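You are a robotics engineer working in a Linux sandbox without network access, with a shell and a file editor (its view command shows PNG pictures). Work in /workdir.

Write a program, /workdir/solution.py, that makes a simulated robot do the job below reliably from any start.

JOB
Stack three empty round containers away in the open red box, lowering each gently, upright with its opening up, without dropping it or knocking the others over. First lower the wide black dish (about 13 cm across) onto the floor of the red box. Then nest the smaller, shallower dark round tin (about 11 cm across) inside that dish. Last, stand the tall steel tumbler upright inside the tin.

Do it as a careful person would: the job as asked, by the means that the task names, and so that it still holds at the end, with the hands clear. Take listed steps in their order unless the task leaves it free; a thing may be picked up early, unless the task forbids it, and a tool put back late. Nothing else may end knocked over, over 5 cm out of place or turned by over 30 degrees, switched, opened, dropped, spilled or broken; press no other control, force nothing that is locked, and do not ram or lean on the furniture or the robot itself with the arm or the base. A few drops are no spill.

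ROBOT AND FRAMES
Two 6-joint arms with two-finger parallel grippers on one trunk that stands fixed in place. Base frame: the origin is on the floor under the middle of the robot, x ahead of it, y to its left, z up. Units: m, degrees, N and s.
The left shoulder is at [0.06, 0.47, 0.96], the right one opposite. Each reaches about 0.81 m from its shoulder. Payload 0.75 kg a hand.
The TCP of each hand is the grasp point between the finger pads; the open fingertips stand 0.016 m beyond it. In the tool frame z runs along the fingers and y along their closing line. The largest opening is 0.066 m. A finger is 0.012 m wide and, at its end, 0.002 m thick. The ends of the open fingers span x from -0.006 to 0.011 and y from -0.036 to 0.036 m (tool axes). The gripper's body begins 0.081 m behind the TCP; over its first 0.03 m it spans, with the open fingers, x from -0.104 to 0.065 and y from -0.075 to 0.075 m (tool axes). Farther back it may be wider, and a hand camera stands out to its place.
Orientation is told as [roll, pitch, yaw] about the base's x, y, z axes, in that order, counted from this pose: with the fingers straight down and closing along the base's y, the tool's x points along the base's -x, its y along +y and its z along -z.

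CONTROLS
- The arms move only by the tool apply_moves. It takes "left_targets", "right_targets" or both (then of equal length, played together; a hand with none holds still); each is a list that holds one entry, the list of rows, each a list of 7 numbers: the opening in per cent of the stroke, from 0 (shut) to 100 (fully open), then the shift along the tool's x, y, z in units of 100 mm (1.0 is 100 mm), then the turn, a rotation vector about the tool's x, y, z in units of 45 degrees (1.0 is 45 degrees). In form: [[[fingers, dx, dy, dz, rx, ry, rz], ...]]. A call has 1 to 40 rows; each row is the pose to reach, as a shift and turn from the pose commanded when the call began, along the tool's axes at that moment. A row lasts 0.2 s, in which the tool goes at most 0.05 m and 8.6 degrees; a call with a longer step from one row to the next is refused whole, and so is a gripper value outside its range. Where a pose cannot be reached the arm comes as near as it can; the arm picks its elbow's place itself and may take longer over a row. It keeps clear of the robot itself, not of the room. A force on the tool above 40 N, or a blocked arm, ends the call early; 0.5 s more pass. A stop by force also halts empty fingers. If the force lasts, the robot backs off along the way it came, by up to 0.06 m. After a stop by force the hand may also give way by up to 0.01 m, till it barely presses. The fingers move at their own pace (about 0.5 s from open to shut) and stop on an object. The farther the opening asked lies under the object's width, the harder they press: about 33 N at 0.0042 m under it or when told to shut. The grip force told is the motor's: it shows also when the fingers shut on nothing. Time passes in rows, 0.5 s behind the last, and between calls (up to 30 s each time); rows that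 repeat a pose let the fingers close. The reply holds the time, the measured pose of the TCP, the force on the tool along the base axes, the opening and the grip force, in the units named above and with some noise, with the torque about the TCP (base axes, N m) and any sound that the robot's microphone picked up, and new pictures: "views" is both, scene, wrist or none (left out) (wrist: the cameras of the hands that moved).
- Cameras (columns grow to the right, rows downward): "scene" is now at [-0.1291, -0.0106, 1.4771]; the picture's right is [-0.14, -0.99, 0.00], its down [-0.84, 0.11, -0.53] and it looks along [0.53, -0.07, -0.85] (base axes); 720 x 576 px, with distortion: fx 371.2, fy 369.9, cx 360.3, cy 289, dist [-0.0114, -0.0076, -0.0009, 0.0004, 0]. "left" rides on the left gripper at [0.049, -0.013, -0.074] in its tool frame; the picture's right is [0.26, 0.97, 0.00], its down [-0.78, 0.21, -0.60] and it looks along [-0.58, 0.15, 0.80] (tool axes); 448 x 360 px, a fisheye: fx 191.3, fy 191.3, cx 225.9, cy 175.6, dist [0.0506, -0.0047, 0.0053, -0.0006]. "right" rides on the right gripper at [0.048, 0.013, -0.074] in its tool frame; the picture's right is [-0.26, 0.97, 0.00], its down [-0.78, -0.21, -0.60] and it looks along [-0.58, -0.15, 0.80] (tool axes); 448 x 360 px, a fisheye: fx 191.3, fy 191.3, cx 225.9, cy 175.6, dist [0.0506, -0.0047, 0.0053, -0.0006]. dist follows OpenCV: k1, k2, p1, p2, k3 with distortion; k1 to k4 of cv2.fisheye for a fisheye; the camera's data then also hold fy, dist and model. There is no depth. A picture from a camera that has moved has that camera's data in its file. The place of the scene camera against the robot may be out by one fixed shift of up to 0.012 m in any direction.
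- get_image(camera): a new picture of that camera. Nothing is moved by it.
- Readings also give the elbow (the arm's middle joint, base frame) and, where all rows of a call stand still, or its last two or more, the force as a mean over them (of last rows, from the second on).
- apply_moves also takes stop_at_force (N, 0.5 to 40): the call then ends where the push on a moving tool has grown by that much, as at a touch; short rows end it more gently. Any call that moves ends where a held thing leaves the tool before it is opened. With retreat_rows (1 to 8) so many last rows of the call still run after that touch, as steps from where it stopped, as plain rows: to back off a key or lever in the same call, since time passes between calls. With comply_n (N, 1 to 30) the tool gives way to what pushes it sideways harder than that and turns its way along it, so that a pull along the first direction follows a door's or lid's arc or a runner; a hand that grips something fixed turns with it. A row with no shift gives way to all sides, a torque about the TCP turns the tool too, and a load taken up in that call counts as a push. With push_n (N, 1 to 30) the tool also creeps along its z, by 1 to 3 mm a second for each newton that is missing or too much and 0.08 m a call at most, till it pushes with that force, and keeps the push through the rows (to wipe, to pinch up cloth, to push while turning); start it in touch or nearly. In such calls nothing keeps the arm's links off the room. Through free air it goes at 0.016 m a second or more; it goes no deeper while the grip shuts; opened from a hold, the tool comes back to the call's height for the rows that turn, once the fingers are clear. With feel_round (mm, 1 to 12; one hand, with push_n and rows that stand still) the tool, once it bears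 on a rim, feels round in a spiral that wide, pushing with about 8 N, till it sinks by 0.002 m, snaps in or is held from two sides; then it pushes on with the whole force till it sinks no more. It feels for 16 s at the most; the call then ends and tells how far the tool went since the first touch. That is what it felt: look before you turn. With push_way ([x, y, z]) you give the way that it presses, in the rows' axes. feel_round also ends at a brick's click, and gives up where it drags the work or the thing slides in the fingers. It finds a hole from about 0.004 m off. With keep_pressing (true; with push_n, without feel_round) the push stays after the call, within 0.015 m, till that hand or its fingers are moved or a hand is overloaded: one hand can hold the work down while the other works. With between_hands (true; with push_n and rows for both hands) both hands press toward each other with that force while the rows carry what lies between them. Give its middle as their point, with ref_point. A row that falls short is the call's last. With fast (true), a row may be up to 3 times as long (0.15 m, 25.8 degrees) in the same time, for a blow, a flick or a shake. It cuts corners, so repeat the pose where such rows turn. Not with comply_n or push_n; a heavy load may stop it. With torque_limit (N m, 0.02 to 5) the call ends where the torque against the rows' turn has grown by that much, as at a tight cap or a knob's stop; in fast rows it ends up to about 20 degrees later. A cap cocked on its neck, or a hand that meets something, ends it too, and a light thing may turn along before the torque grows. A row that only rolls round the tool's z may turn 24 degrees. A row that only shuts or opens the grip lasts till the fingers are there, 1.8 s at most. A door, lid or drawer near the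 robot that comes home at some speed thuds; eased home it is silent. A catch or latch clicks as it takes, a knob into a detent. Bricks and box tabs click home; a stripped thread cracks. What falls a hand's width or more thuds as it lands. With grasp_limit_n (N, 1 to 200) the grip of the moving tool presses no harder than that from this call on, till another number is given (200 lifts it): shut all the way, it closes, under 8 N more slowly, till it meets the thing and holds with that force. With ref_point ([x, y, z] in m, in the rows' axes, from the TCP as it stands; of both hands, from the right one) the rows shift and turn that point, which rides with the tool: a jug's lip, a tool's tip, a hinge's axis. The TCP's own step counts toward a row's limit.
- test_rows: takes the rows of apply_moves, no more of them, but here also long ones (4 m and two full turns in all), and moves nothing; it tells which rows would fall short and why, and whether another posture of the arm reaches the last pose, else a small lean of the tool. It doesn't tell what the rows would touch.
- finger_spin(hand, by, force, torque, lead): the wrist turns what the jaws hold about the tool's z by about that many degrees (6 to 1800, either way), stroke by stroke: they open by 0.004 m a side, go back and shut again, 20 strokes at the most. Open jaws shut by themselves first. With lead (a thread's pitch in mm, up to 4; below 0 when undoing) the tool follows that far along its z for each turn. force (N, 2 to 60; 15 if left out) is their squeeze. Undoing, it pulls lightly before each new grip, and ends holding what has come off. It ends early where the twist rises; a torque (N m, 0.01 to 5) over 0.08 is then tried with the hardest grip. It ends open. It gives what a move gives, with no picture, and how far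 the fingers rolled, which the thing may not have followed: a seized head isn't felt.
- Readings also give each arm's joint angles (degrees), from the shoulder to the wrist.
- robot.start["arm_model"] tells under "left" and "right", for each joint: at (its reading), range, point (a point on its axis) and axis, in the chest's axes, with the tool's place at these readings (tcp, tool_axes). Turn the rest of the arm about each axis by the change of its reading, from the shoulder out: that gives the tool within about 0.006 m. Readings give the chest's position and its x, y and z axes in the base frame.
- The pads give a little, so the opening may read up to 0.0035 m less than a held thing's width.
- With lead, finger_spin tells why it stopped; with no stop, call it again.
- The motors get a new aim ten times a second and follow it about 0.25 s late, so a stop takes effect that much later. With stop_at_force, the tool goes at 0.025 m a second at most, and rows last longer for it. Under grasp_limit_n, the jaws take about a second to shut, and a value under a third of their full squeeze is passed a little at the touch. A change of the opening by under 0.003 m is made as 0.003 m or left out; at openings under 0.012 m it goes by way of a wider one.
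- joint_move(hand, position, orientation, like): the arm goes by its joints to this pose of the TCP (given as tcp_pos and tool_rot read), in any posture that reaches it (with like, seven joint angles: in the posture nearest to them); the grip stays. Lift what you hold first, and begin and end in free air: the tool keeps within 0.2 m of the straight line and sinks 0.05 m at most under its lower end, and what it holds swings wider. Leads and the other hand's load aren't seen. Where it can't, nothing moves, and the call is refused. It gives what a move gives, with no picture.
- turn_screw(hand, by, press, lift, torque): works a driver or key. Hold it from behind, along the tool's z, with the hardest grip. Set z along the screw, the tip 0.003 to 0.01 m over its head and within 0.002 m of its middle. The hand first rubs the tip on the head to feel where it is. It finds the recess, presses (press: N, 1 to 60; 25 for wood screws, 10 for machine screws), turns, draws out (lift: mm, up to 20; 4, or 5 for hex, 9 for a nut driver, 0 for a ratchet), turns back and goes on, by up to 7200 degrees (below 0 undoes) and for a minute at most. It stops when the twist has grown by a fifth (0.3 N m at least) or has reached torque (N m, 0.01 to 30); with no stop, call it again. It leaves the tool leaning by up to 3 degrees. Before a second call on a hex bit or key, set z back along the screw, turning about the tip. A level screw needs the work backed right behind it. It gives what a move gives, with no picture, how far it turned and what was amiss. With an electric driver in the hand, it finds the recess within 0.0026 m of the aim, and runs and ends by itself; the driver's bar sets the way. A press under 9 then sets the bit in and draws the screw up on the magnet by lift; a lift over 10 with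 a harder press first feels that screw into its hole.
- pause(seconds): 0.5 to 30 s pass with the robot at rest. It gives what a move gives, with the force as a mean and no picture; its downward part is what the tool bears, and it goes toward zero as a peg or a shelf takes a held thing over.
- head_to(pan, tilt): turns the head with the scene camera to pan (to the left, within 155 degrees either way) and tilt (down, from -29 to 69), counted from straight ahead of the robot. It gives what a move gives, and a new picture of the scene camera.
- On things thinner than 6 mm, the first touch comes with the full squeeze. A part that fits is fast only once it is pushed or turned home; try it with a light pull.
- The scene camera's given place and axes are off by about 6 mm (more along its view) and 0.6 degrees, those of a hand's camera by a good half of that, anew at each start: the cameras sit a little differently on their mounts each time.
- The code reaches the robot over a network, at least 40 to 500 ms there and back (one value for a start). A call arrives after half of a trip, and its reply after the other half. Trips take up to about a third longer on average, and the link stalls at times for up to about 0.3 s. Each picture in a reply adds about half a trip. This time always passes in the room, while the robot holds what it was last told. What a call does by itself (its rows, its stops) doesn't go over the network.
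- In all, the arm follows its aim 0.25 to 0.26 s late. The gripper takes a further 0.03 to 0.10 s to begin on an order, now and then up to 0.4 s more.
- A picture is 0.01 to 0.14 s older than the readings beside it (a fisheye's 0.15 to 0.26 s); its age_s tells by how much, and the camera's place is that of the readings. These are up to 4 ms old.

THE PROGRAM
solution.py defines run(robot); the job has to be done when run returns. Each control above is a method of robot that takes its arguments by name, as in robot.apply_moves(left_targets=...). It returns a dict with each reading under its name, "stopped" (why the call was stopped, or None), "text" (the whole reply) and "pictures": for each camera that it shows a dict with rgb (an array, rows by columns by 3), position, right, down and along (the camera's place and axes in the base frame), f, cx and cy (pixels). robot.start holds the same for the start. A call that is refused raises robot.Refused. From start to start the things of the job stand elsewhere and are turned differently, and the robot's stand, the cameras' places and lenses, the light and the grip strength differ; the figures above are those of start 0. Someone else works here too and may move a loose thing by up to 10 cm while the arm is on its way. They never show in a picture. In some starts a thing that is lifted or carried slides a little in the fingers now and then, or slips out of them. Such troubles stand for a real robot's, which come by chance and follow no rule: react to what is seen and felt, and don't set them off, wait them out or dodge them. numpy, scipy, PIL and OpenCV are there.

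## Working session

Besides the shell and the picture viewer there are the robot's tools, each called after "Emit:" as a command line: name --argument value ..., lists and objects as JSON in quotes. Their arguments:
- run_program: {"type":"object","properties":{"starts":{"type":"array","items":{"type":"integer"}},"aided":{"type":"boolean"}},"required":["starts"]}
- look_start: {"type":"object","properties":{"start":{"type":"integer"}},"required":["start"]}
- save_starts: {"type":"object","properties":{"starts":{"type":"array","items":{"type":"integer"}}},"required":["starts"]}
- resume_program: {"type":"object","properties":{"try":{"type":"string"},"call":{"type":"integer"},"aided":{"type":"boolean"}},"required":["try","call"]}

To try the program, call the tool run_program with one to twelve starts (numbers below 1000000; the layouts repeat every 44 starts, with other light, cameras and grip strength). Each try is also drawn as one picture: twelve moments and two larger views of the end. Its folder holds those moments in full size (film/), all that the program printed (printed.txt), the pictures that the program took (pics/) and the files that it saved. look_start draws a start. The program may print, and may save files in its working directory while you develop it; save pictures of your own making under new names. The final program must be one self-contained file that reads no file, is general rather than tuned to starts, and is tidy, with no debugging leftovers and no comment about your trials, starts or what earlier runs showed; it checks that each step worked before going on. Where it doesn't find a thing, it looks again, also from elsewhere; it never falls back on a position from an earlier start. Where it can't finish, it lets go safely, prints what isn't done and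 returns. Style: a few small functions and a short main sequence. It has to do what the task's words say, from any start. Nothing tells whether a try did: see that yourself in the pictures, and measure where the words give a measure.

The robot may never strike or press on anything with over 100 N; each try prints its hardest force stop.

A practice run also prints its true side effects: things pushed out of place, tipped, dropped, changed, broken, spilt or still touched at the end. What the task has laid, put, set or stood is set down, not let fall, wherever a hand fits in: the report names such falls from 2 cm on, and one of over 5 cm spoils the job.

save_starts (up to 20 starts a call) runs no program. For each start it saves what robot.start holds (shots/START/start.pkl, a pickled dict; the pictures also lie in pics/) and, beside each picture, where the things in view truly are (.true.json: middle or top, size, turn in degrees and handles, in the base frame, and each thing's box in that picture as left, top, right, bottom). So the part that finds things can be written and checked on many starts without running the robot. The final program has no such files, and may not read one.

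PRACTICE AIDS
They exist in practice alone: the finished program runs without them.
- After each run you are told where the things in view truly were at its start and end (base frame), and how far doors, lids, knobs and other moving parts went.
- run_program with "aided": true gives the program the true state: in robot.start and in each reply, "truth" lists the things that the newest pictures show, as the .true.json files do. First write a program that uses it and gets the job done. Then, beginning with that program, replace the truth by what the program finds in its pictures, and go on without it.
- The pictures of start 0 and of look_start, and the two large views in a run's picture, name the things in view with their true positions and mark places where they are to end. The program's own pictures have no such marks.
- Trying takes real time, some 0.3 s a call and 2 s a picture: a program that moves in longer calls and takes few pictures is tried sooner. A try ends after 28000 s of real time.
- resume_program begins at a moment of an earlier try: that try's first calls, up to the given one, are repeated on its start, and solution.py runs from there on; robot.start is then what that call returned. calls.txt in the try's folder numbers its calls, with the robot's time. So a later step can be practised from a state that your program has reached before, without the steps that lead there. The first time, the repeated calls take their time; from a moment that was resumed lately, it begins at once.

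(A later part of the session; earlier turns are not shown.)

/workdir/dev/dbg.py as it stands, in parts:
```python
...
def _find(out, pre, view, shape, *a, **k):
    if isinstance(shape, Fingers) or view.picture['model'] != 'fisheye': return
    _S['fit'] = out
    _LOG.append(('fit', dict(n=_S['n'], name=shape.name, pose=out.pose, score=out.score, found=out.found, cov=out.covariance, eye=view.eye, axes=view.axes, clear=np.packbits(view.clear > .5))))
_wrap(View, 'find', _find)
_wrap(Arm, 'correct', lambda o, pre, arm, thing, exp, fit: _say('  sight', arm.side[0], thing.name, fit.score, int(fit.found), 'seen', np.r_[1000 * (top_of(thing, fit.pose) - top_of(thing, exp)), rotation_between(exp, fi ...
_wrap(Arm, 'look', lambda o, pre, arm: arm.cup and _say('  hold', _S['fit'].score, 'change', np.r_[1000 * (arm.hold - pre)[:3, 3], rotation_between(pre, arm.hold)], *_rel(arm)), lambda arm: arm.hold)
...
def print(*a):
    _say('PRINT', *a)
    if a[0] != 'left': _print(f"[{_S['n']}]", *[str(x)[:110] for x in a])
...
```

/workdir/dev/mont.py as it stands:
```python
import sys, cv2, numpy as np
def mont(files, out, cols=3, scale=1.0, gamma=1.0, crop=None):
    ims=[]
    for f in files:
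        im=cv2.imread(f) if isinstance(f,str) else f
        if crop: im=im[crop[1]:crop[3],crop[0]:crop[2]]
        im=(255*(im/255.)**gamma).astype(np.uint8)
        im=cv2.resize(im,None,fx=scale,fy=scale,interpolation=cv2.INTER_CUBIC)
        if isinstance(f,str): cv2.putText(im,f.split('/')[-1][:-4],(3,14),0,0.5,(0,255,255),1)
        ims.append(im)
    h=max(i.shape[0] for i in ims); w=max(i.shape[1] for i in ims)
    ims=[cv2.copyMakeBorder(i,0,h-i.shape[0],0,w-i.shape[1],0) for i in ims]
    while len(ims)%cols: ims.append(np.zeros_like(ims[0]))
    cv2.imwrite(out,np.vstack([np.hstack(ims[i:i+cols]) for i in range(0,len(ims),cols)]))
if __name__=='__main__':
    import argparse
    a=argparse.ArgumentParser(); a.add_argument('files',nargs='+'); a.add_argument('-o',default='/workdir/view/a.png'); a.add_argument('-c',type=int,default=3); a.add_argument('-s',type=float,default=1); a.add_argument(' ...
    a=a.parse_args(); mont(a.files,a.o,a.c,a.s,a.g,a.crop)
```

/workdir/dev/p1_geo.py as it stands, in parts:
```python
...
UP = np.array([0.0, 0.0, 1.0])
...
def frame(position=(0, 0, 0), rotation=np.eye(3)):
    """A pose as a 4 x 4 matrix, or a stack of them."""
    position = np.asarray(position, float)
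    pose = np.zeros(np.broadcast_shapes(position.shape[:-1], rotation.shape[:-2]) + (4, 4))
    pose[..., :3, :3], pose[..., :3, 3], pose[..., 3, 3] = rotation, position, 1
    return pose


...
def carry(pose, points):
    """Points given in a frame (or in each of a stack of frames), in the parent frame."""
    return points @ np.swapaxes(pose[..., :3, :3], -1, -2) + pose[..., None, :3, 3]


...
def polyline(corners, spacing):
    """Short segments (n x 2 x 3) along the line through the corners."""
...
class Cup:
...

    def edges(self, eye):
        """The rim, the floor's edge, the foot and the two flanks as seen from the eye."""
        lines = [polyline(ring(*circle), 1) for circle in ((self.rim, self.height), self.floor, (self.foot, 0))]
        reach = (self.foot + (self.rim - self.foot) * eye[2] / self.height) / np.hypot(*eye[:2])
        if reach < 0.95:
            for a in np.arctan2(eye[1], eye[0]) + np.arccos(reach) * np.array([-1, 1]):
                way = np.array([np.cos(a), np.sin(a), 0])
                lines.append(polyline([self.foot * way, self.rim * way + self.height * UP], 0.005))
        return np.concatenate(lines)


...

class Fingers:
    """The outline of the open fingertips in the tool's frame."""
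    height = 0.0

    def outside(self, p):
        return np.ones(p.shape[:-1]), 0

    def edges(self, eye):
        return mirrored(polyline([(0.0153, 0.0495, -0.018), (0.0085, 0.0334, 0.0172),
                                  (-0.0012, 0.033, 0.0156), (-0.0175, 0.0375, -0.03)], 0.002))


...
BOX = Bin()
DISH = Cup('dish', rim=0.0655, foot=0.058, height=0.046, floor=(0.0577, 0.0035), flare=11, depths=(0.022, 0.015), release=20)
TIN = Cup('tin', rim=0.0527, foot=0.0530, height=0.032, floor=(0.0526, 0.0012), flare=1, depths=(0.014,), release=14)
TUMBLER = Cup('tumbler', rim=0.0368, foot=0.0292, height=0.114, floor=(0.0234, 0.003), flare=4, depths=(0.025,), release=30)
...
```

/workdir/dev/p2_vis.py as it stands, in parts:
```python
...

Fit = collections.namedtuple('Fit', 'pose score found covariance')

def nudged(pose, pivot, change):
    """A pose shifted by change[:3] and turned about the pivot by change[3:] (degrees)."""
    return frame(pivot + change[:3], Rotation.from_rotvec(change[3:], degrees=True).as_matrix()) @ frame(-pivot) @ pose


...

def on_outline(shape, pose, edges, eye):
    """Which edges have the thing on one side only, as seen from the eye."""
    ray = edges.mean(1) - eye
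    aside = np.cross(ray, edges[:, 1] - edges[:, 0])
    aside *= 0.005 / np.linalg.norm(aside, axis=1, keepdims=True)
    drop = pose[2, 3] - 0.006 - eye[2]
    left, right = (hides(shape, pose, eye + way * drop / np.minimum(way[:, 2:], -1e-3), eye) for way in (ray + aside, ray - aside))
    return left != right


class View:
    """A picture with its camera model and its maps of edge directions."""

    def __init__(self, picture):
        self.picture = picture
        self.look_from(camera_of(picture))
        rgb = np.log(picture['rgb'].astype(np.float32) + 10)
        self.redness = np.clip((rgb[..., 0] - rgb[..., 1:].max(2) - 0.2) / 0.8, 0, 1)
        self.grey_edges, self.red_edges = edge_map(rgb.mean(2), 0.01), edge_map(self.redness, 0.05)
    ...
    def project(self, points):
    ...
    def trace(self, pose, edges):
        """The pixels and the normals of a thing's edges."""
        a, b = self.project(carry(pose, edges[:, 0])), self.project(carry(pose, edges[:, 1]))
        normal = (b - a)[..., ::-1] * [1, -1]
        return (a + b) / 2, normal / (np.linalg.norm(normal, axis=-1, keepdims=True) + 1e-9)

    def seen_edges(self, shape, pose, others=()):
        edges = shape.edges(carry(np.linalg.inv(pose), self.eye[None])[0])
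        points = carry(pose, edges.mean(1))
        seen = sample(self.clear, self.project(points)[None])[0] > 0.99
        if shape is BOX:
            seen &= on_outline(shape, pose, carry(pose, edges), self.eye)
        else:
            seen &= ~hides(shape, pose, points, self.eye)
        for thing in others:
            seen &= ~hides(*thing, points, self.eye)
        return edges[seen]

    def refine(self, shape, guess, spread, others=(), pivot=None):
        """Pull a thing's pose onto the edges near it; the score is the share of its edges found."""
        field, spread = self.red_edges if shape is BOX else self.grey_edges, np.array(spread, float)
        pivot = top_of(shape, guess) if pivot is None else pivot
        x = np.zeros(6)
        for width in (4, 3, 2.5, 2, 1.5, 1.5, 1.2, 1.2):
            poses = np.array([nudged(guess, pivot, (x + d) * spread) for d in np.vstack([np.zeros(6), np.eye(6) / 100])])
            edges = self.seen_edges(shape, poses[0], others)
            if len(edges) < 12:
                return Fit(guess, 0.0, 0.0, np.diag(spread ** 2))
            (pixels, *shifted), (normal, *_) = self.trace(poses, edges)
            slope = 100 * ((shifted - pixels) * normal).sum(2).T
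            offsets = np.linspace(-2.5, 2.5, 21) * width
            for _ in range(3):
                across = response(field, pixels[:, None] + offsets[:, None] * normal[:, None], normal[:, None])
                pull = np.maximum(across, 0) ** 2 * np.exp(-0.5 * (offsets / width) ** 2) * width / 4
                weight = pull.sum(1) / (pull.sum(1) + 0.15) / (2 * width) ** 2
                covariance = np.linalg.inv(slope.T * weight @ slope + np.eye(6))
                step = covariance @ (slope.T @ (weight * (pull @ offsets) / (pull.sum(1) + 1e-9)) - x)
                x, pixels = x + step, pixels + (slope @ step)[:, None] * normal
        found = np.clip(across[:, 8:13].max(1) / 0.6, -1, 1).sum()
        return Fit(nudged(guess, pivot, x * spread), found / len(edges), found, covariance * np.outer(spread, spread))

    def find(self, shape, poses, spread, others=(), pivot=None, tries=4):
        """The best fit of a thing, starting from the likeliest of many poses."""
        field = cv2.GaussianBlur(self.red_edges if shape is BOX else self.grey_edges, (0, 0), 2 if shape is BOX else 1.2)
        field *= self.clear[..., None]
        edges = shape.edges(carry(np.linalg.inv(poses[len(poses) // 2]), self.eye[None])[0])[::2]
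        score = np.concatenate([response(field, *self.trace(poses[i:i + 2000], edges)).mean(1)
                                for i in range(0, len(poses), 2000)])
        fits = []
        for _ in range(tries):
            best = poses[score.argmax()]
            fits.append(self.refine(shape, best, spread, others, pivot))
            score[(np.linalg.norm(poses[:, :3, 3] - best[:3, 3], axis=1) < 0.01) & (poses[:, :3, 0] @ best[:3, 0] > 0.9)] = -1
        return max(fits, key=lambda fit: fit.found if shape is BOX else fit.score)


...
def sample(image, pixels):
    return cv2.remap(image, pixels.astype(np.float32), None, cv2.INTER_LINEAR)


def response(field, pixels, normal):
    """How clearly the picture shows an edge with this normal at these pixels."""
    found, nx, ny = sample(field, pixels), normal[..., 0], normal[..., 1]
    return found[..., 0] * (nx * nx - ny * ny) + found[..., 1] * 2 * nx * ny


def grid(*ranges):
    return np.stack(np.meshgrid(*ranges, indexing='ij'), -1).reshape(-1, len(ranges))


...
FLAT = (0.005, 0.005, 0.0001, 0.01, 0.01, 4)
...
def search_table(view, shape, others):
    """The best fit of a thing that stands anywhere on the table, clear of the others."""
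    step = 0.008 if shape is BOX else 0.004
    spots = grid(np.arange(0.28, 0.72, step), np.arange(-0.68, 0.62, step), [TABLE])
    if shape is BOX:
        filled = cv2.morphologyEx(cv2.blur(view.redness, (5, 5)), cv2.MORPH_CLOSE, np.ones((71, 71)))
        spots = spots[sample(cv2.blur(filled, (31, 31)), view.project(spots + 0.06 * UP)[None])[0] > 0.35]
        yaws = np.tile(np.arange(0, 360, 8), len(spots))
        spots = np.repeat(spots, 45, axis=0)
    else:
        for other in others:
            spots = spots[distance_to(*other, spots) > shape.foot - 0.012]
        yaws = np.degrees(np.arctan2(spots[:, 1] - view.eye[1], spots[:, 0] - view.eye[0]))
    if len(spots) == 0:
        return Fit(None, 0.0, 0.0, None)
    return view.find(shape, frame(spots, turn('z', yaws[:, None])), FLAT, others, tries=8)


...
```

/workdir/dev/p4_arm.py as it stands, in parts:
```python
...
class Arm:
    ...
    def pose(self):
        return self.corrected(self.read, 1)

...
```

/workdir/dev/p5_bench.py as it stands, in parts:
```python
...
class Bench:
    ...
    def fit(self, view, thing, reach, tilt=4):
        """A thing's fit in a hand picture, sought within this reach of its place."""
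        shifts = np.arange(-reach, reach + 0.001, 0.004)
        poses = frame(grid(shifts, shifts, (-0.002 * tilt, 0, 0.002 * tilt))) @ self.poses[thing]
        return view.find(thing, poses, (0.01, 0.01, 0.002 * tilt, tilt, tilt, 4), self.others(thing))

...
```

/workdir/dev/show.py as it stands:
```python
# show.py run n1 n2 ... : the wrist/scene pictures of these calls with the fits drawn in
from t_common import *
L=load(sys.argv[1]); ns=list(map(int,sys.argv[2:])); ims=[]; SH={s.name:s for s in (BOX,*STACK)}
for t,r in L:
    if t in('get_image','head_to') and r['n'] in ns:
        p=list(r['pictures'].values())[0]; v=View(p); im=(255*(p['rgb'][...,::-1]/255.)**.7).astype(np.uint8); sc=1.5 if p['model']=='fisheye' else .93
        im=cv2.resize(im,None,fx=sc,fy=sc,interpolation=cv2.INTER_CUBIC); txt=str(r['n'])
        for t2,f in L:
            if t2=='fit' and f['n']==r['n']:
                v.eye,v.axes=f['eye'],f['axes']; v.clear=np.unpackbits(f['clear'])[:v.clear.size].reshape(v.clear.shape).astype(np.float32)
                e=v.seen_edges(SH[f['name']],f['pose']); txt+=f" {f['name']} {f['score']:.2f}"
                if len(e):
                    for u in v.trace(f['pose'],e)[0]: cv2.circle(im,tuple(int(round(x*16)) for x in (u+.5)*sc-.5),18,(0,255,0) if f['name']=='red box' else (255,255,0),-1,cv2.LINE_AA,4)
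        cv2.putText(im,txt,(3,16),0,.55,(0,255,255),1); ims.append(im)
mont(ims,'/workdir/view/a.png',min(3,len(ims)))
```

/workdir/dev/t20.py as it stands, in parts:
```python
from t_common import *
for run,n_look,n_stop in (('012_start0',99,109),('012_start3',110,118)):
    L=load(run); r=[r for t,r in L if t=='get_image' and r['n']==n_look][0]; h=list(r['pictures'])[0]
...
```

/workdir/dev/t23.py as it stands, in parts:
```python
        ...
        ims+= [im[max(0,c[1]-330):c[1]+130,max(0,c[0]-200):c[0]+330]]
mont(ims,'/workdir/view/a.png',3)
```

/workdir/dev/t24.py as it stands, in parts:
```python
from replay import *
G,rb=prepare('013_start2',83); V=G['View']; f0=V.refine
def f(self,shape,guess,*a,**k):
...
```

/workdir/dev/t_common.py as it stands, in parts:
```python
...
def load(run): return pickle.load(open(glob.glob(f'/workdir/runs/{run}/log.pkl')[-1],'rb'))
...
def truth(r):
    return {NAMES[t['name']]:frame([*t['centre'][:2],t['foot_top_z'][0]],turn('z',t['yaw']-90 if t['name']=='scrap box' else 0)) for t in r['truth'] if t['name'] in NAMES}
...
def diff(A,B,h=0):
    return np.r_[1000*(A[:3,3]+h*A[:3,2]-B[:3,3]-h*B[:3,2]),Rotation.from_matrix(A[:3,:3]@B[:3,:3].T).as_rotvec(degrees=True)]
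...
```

```bash
cd /workdir/dev; python - <<'E'
s=open('p1_geo.py').read()
old=s[s.index("    def edges(self, eye):\n        (a, b), (c, d), h = self.top"):s.index("class Fingers")]
new='''    def faces(self):
        (a, b), (c, d), h, g = self.top, self.foot, self.height, self.gap
        front, back = [(a, b + 0.001, h), (c, d, 0)], [(-a, b - 0.001, h), (-c, d, 0)]
        halves = [(a, g, self.front), (a, g, h), *front], back, [back[1], front[1]]
        side = np.array([*front, *back[::-1]])
        faces = [side, side * (1, -1, 1), *[np.vstack([half, np.array(half[::-1]) * (1, -1, 1)]) for half in halves]]
        return [polyline([*corners, corners[0]], 0.007) for corners in faces]

    def edges(self, eye):
        segments = np.concatenate(self.faces())
        return segments[np.unique(segments.mean(1).round(5), axis=0, return_index=True)[1]]


'''
s=s.replace(old,new); open('p1_geo.py','w').write(s)
s=open('p2_vis.py').read()
old=s[s.index("def on_outline"):s.index("class View")]
s=s.replace(old,'')
s=s.replace("""            seen &= on_outline(shape, pose, carry(pose, edges), self.eye)
""","""            seen &= self.on_outline(shape, pose, edges)
""")
s=s.replace("""    def seen_edges(self, shape, pose, others=()):
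""","""    def on_outline(self, shape, pose, edges):
        \"\"\"Which edges have the thing on one side only.\"\"\"
        filled = np.zeros_like(self.clear)
        for face in shape.faces():
            cv2.fillPoly(filled, [(16 * self.project(carry(pose, face[:, 0]))).astype(np.int32)], 1, shift=4)
        pixels, normal = self.trace(pose, edges)
        return np.ptp(sample(filled, np.array([pixels + 2 * normal, pixels - 2 * normal])), axis=0) > 0.7

    def seen_edges(self, shape, pose, others=()):
""")
s=s.replace("""        x = np.zeros(6)
        for width in (4, 3, 2.5, 2, 1.5, 1.5, 1.2, 1.2):
""","""        x, near = np.zeros(6), shape is BOX or self.picture['model'] == 'fisheye'
        for width in np.geomspace(4 if near else 1.6, 1.2, 8):
""")
s=s.replace("return max(fits, key=lambda fit: fit.found if shape is BOX else fit.score)","return max(fits, key=lambda fit: fit.score * fit.count ** 0.5)")
s=s.replace("'pose score found covariance'","'pose score count covariance'")
s=s.replace("""        found = np.clip(across[:, 8:13].max(1) / 0.6, -1, 1).sum()
        return Fit(nudged(guess, pivot, x * spread), found / len(edges), found, covariance * np.outer(spread, spread))""","""        score = np.clip(across[:, 8:13].max(1) / 0.6, -1, 1).mean()
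        return Fit(nudged(guess, pivot, x * spread), score, len(edges), covariance * np.outer(spread, spread))""")
s=s.replace("Fit(guess, 0.0, 0.0, np.diag","Fit(guess, 0.0, 0, np.diag").replace("Fit(None, 0.0, 0.0, None)","Fit(None, 0.0, 0, None)")
open('p2_vis.py','w').write(s)
s=open('dbg.py').read(); s=s.replace("found=out.found","found=out.count").replace("int(fit.found)","fit.count"); open('dbg.py','w').write(s)
E
cat > t13.py <<'E'
from t_common import *
import json
R=[]
def go(s,pic,T):
    v=View(pic); P={}; row=[s]
    for sh in(BOX,DISH,TIN,TUMBLER):
        f=search_table(v,sh,list(P.items())); P[sh]=f.pose; d=diff(f.pose,T[sh]) if sh in T else np.full(6,99)
        if not (np.hypot(*d[:2])<32 and (sh is not BOX or abs((d[5]+90)%180-90)<3)): print(s,'BAD',sh.name,round(f.score,2),d)
        elif sh is BOX and abs(d[5])>90: print(s,'flipped',end='; ')
        row+=[f.score]+([search_table(v,sh,list(P.items())).score] if sh is not BOX else [])
    R.append(row)
if sys.argv[1]=='a':
    for s in range(100,111):
        r=[r for t,r in load(f'008_start{s}') if t=='survey'][0]; go(s,r['pictures']['scene'],truth(r))
for s in range(0,17) if sys.argv[1]=='a' else range(17,44):
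    r=pickle.load(open(f'/workdir/shots/{s}/start.pkl','rb'))
    go(s,r['pictures']['scene'],truth({'truth':json.load(open(f'/workdir/shots/{s}/pics/000_scene.true.json'))['things']}))
R=np.array(R); print()
for j,nm in enumerate(['box','dish','dish2nd','tin','tin2nd','tum','tum2nd']):
    o=np.argsort(R[:,j+1]*(-1 if '2nd' in nm else 1))[:6]; print(nm,[(int(R[i,0]),float(round(R[i,j+1],2))) for i in o])
E
export OMP_NUM_THREADS=1; time (python t13.py a > /tmp/a.txt & python t13.py b > /tmp/b.txt; wait); cat /tmp/a.txt /tmp/b.txt
```

```text
2 BAD tumbler 0.48 [  37.1 -303.2    0.     0.     0.     1.8]
10 flipped; 10 BAD tumbler 0.4 [  56.  -245.2    0.    -0.     0.     2.3]
13 BAD tumbler 0.5 [-16.6 -49.7   0.    0.   -0.   15.9]
14 BAD tumbler 0.56 [ 123.  -192.5   -0.    -0.    -0.     4.1]
15 BAD red box 0.7 [ 37.5 -16.6   0.    0.    0.    0.9]
15 BAD dish 0.78 [ 26.1 -30.2   0.   -0.   -0.  -31.1]

box [(15, 0.7), (5, 0.72), (13, 0.73), (2, 0.74), (10, 0.74), (11, 0.75)]
dish [(5, 0.74), (11, 0.78), (15, 0.78), (14, 0.79), (7, 0.82), (10, 0.83)]
dish2nd [(8, 0.64), (14, 0.63), (0, 0.63), (102, 0.63), (2, 0.61), (110, 0.59)]
tin [(6, 0.79), (109, 0.8), (7, 0.81), (5, 0.81), (8, 0.81), (100, 0.82)]
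tin2nd [(8, 0.6), (9, 0.54), (108, 0.52), (10, 0.51), (107, 0.49), (103, 0.49)]
tum [(10, 0.4), (2, 0.48), (13, 0.5), (14, 0.56), (101, 0.62), (100, 0.63)]
tum2nd [(0, 0.6), (107, 0.57), (5, 0.52), (105, 0.51), (12, 0.49), (100, 0.49)]
18 flipped; 18 BAD tumbler 0.45 [  7.  -65.3  -0.    0.   -0.   11.5]
27 BAD tumbler 0.45 [ 79.4 204.9  -0.    0.   -0.   24.4]
30 BAD tumbler 0.46 [ 168.1 -870.6    0.     0.     0.   -38.7]
31 BAD tumbler 0.5 [ 62.4 -67.2   0.    0.   -0.    9.1]
32 BAD tumbler 0.37 [ 173.4 -681.3    0.     0.    -0.   -31.3]
33 flipped; 36 flipped; 36 BAD tumbler 0.44 [-33.2 -53.1   0.   -0.   -0.   24.3]
40 BAD tumbler 0.42 [-259.  -814.3    0.    -0.     0.   -55.6]

box [(36, 0.68), (18, 0.74), (29, 0.77), (37, 0.8), (26, 0.81), (22, 0.84)]
dish [(39, 0.8), (18, 0.81), (43, 0.82), (35, 0.83), (26, 0.84), (37, 0.84)]
dish2nd [(40, 0.6), (17, 0.6), (30, 0.6), (19, 0.6), (22, 0.59), (29, 0.59)]
tin [(25, 0.72), (23, 0.75), (33, 0.77), (41, 0.79), (22, 0.81), (43, 0.81)]
tin2nd [(20, 0.57), (17, 0.53), (22, 0.53), (28, 0.52), (34, 0.52), (19, 0.51)]
tum [(32, 0.37), (40, 0.42), (36, 0.44), (27, 0.45), (18, 0.45), (30, 0.46)]
tum2nd [(29, 0.58), (26, 0.57), (17, 0.54), (24, 0.53), (20, 0.53), (27, 0.52)]
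real	2m2.712s
user	3m47.812s
sys	0m13.359s
```

```bash
cd /workdir/dev; cat > t25.py <<'E'
from t_common import *
ims=[]
for run in ['013_start2']*3+['013_start0','013_start1','013_start5','012_start3']+[f'008_start{s}' for s in range(100,111)]:
    rs=[r for t,r in load(run) if t in('head_to','survey')]; r=rs[len(ims) if len(ims)<3 else 0]
    v=View(r['pictures']['scene']); T=truth(r)
    B=search_table(v,BOX,[]); off=(B.pose-T[BOX])[:3,3]
    f=v.find(TUMBLER,frame(grid(np.arange(-.012,.013,.004),np.arange(-.012,.013,.004),[0])+off)@T[TUMBLER],FLAT)
    c=v.project(f.pose[:3,3]+.057*UP).astype(int); im=cv2.resize(r['pictures']['scene']['rgb'][c[1]-42:c[1]+42,c[0]-36:c[0]+36,::-1],None,fx=4,fy=4,interpolation=cv2.INTER_CUBIC)
    cv2.putText(im,f'{run[4:]} {f.score:.2f}',(3,16),0,.55,(0,255,255),1)
    e=v.seen_edges(TUMBLER,f.pose); px,nr=v.trace(f.pose,e); rsp=np.max([response(v.grey_edges,(px+o*nr)[None],nr[None])[0] for o in(-.6,0,.6)],0)
    for u,q in zip(px,rsp):
        if q<.25: cv2.circle(im,tuple(((u-c+[36,42]+.5)*4).astype(int)),1,(0,0,255),-1)
    ims.append(im)
mont(ims,'/workdir/view/a.png',6)
E
OMP_NUM_THREADS=1 python t25.py
```

```text
(no output)
```

View /workdir/view/a.png

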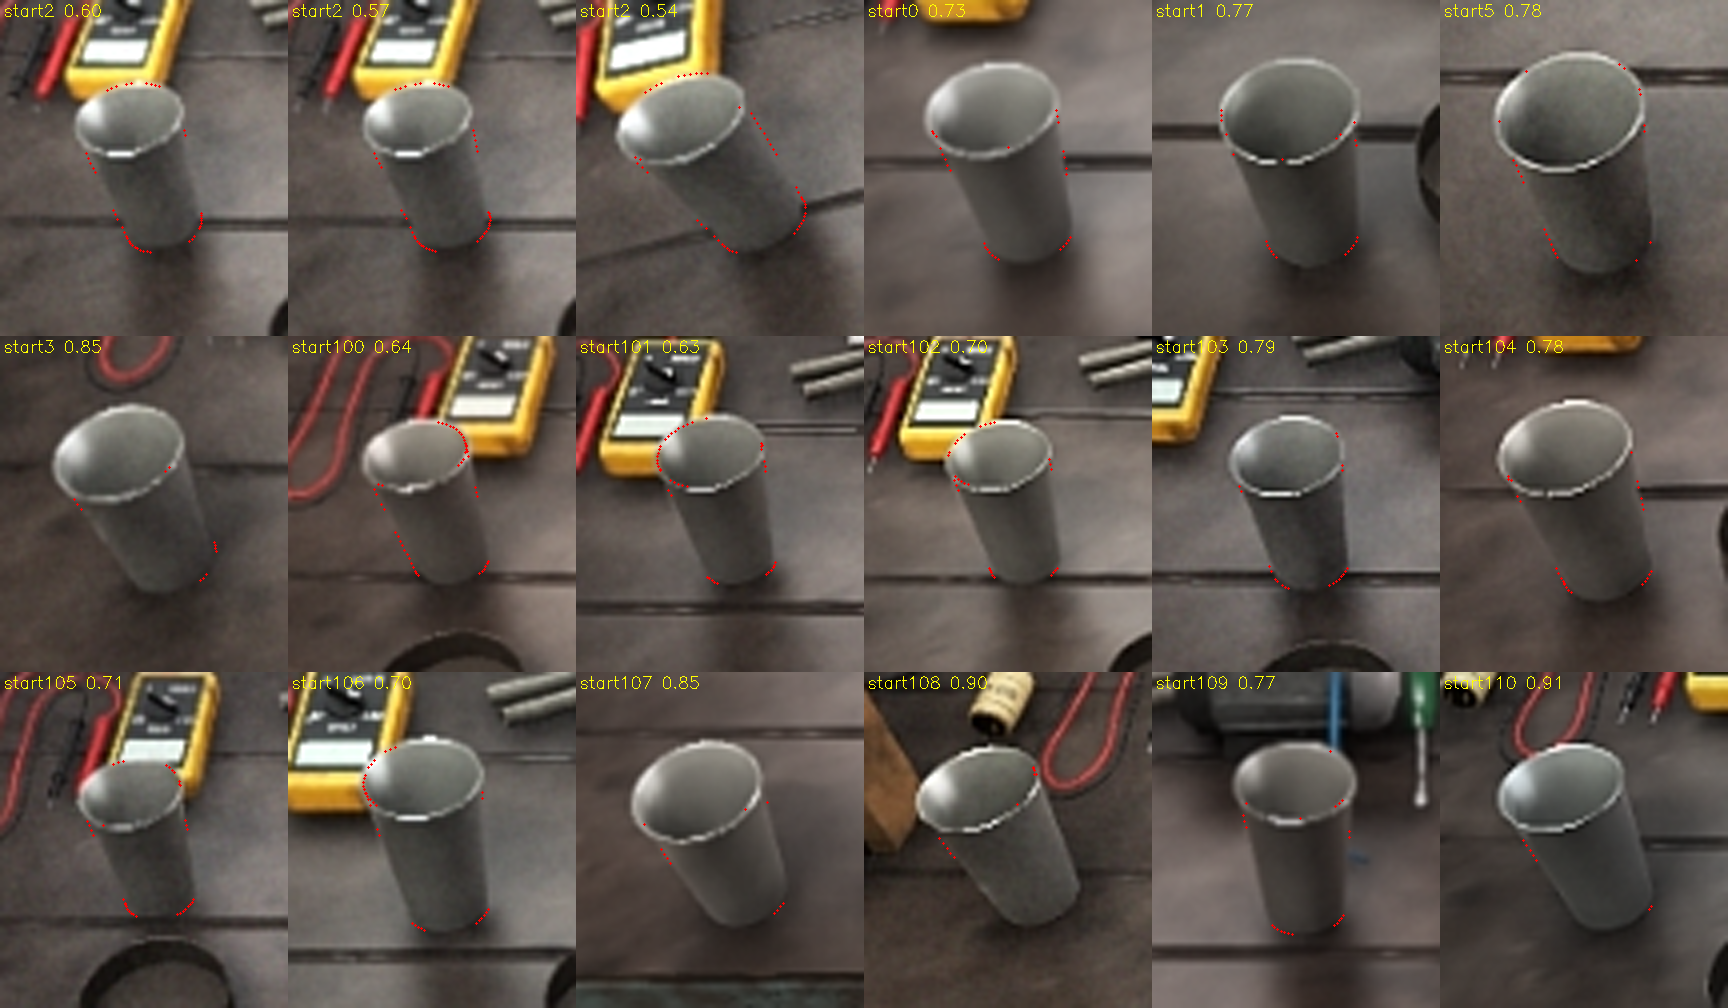

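```bash
cd /workdir/dev; cat > t26.py <<'E'
from t_common import *
S=[]
for run in ['013_start2']*3+['013_start0','013_start1','013_start5','012_start3']+[f'008_start{s}' for s in range(100,111)]:
    rs=[r for t,r in load(run) if t in('head_to','survey')]; r=rs[len(S) if len(S)<3 else 0]
    v=View(r['pictures']['scene']); T=truth(r); P={}
    for sh in (BOX,DISH,TIN): P[sh]=search_table(v,sh,list(P.items())).pose
    S.append((run,v,T,P))
def emap(chs,noise):
    t=0
    for im in chs:
        gx,gy=cv2.Sobel(im,-1,1,0)/8,cv2.Sobel(im,-1,0,1)/8; t=t+np.dstack([gx*gx-gy*gy,2*gx*gy,gx*gx+gy*gy])
    return t[...,:2]/(2.5*(cv2.GaussianBlur(t[...,2],(0,0),2.5)+noise**2)[...,None])
B=lambda x,s:cv2.GaussianBlur(x,(0,0),s)
for name,w,noise,foot in eval(sys.argv[1]):
    TUMBLER.foot=foot; a=[];b=[];wh=[]
    for run,v,T,P in S:
        rgb=np.log(v.picture['rgb'].astype(np.float32)+10)
        v.grey_edges=emap([B(rgb.mean(2),.6),w*B(np.clip(rgb[...,0]-rgb[...,1],-.05,.25),1.0)],noise); off=(P[BOX]-T[BOX])[:3,3]
        f=v.find(TUMBLER,frame(grid(np.arange(-.012,.013,.004),np.arange(-.012,.013,.004),[0])+off)@T[TUMBLER],FLAT)
        g=search_table(v,TUMBLER,[*P.items(),(TUMBLER,f.pose)]); a.append(f.score); b.append(g.score); wh.append((100*g.pose[:2,3]).round().astype(int).tolist())
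    o=np.argsort(b)[::-1][:4]
    print(name,w,noise,foot,'true',(100*np.sort(a)[:7]).round(),'false',[(round(100*b[i]),wh[i]) for i in o],flush=True)
E
export OMP_NUM_THREADS=1; (python t26.py "[('a',0,.01,.0292),('b',2,.01,.0292),('c',0,.006,.0292)]" & python t26.py "[('d',4,.014,.0292),('e',0,.01,.028),('f',2,.01,.028)]"; wait)
```

```text
d 4 0.014 0.0292 true [57. 61. 65. 67. 71. 71. 75.] false [(56, [60, 28]), (55, [58, 6]), (48, [70, 59]), (48, [69, 58])]
a 0 0.01 0.0292 true [54. 57. 60. 63. 64. 70. 70.] false [(59, [60, 28]), (57, [58, 6]), (52, [44, -13]), (51, [71, 59])]
e 0 0.01 0.028 true [60. 61. 64. 65. 67. 72. 72.] false [(54, [44, -13]), (50, [59, 1]), (50, [42, 20]), (49, [70, 59])]
b 2 0.01 0.0292 true [56. 59. 63. 64. 66. 71. 72.] false [(58, [60, 28]), (51, [44, -13]), (49, [42, 20]), (47, [71, 59])]
f 2 0.01 0.028 true [62. 63. 66. 66. 70. 72. 74.] false [(58, [60, 28]), (56, [61, 33]), (52, [44, -13]), (49, [42, 20])]
c 0 0.006 0.0292 true [54. 57. 61. 63. 64. 70. 70.] false [(59, [60, 28]), (53, [44, -13]), (51, [71, 59]), (50, [42, 20])]
```

```bash
cd /workdir/dev; python show.py 013_start0 173 183 187 139 130 227
```

```text
(no output)
```

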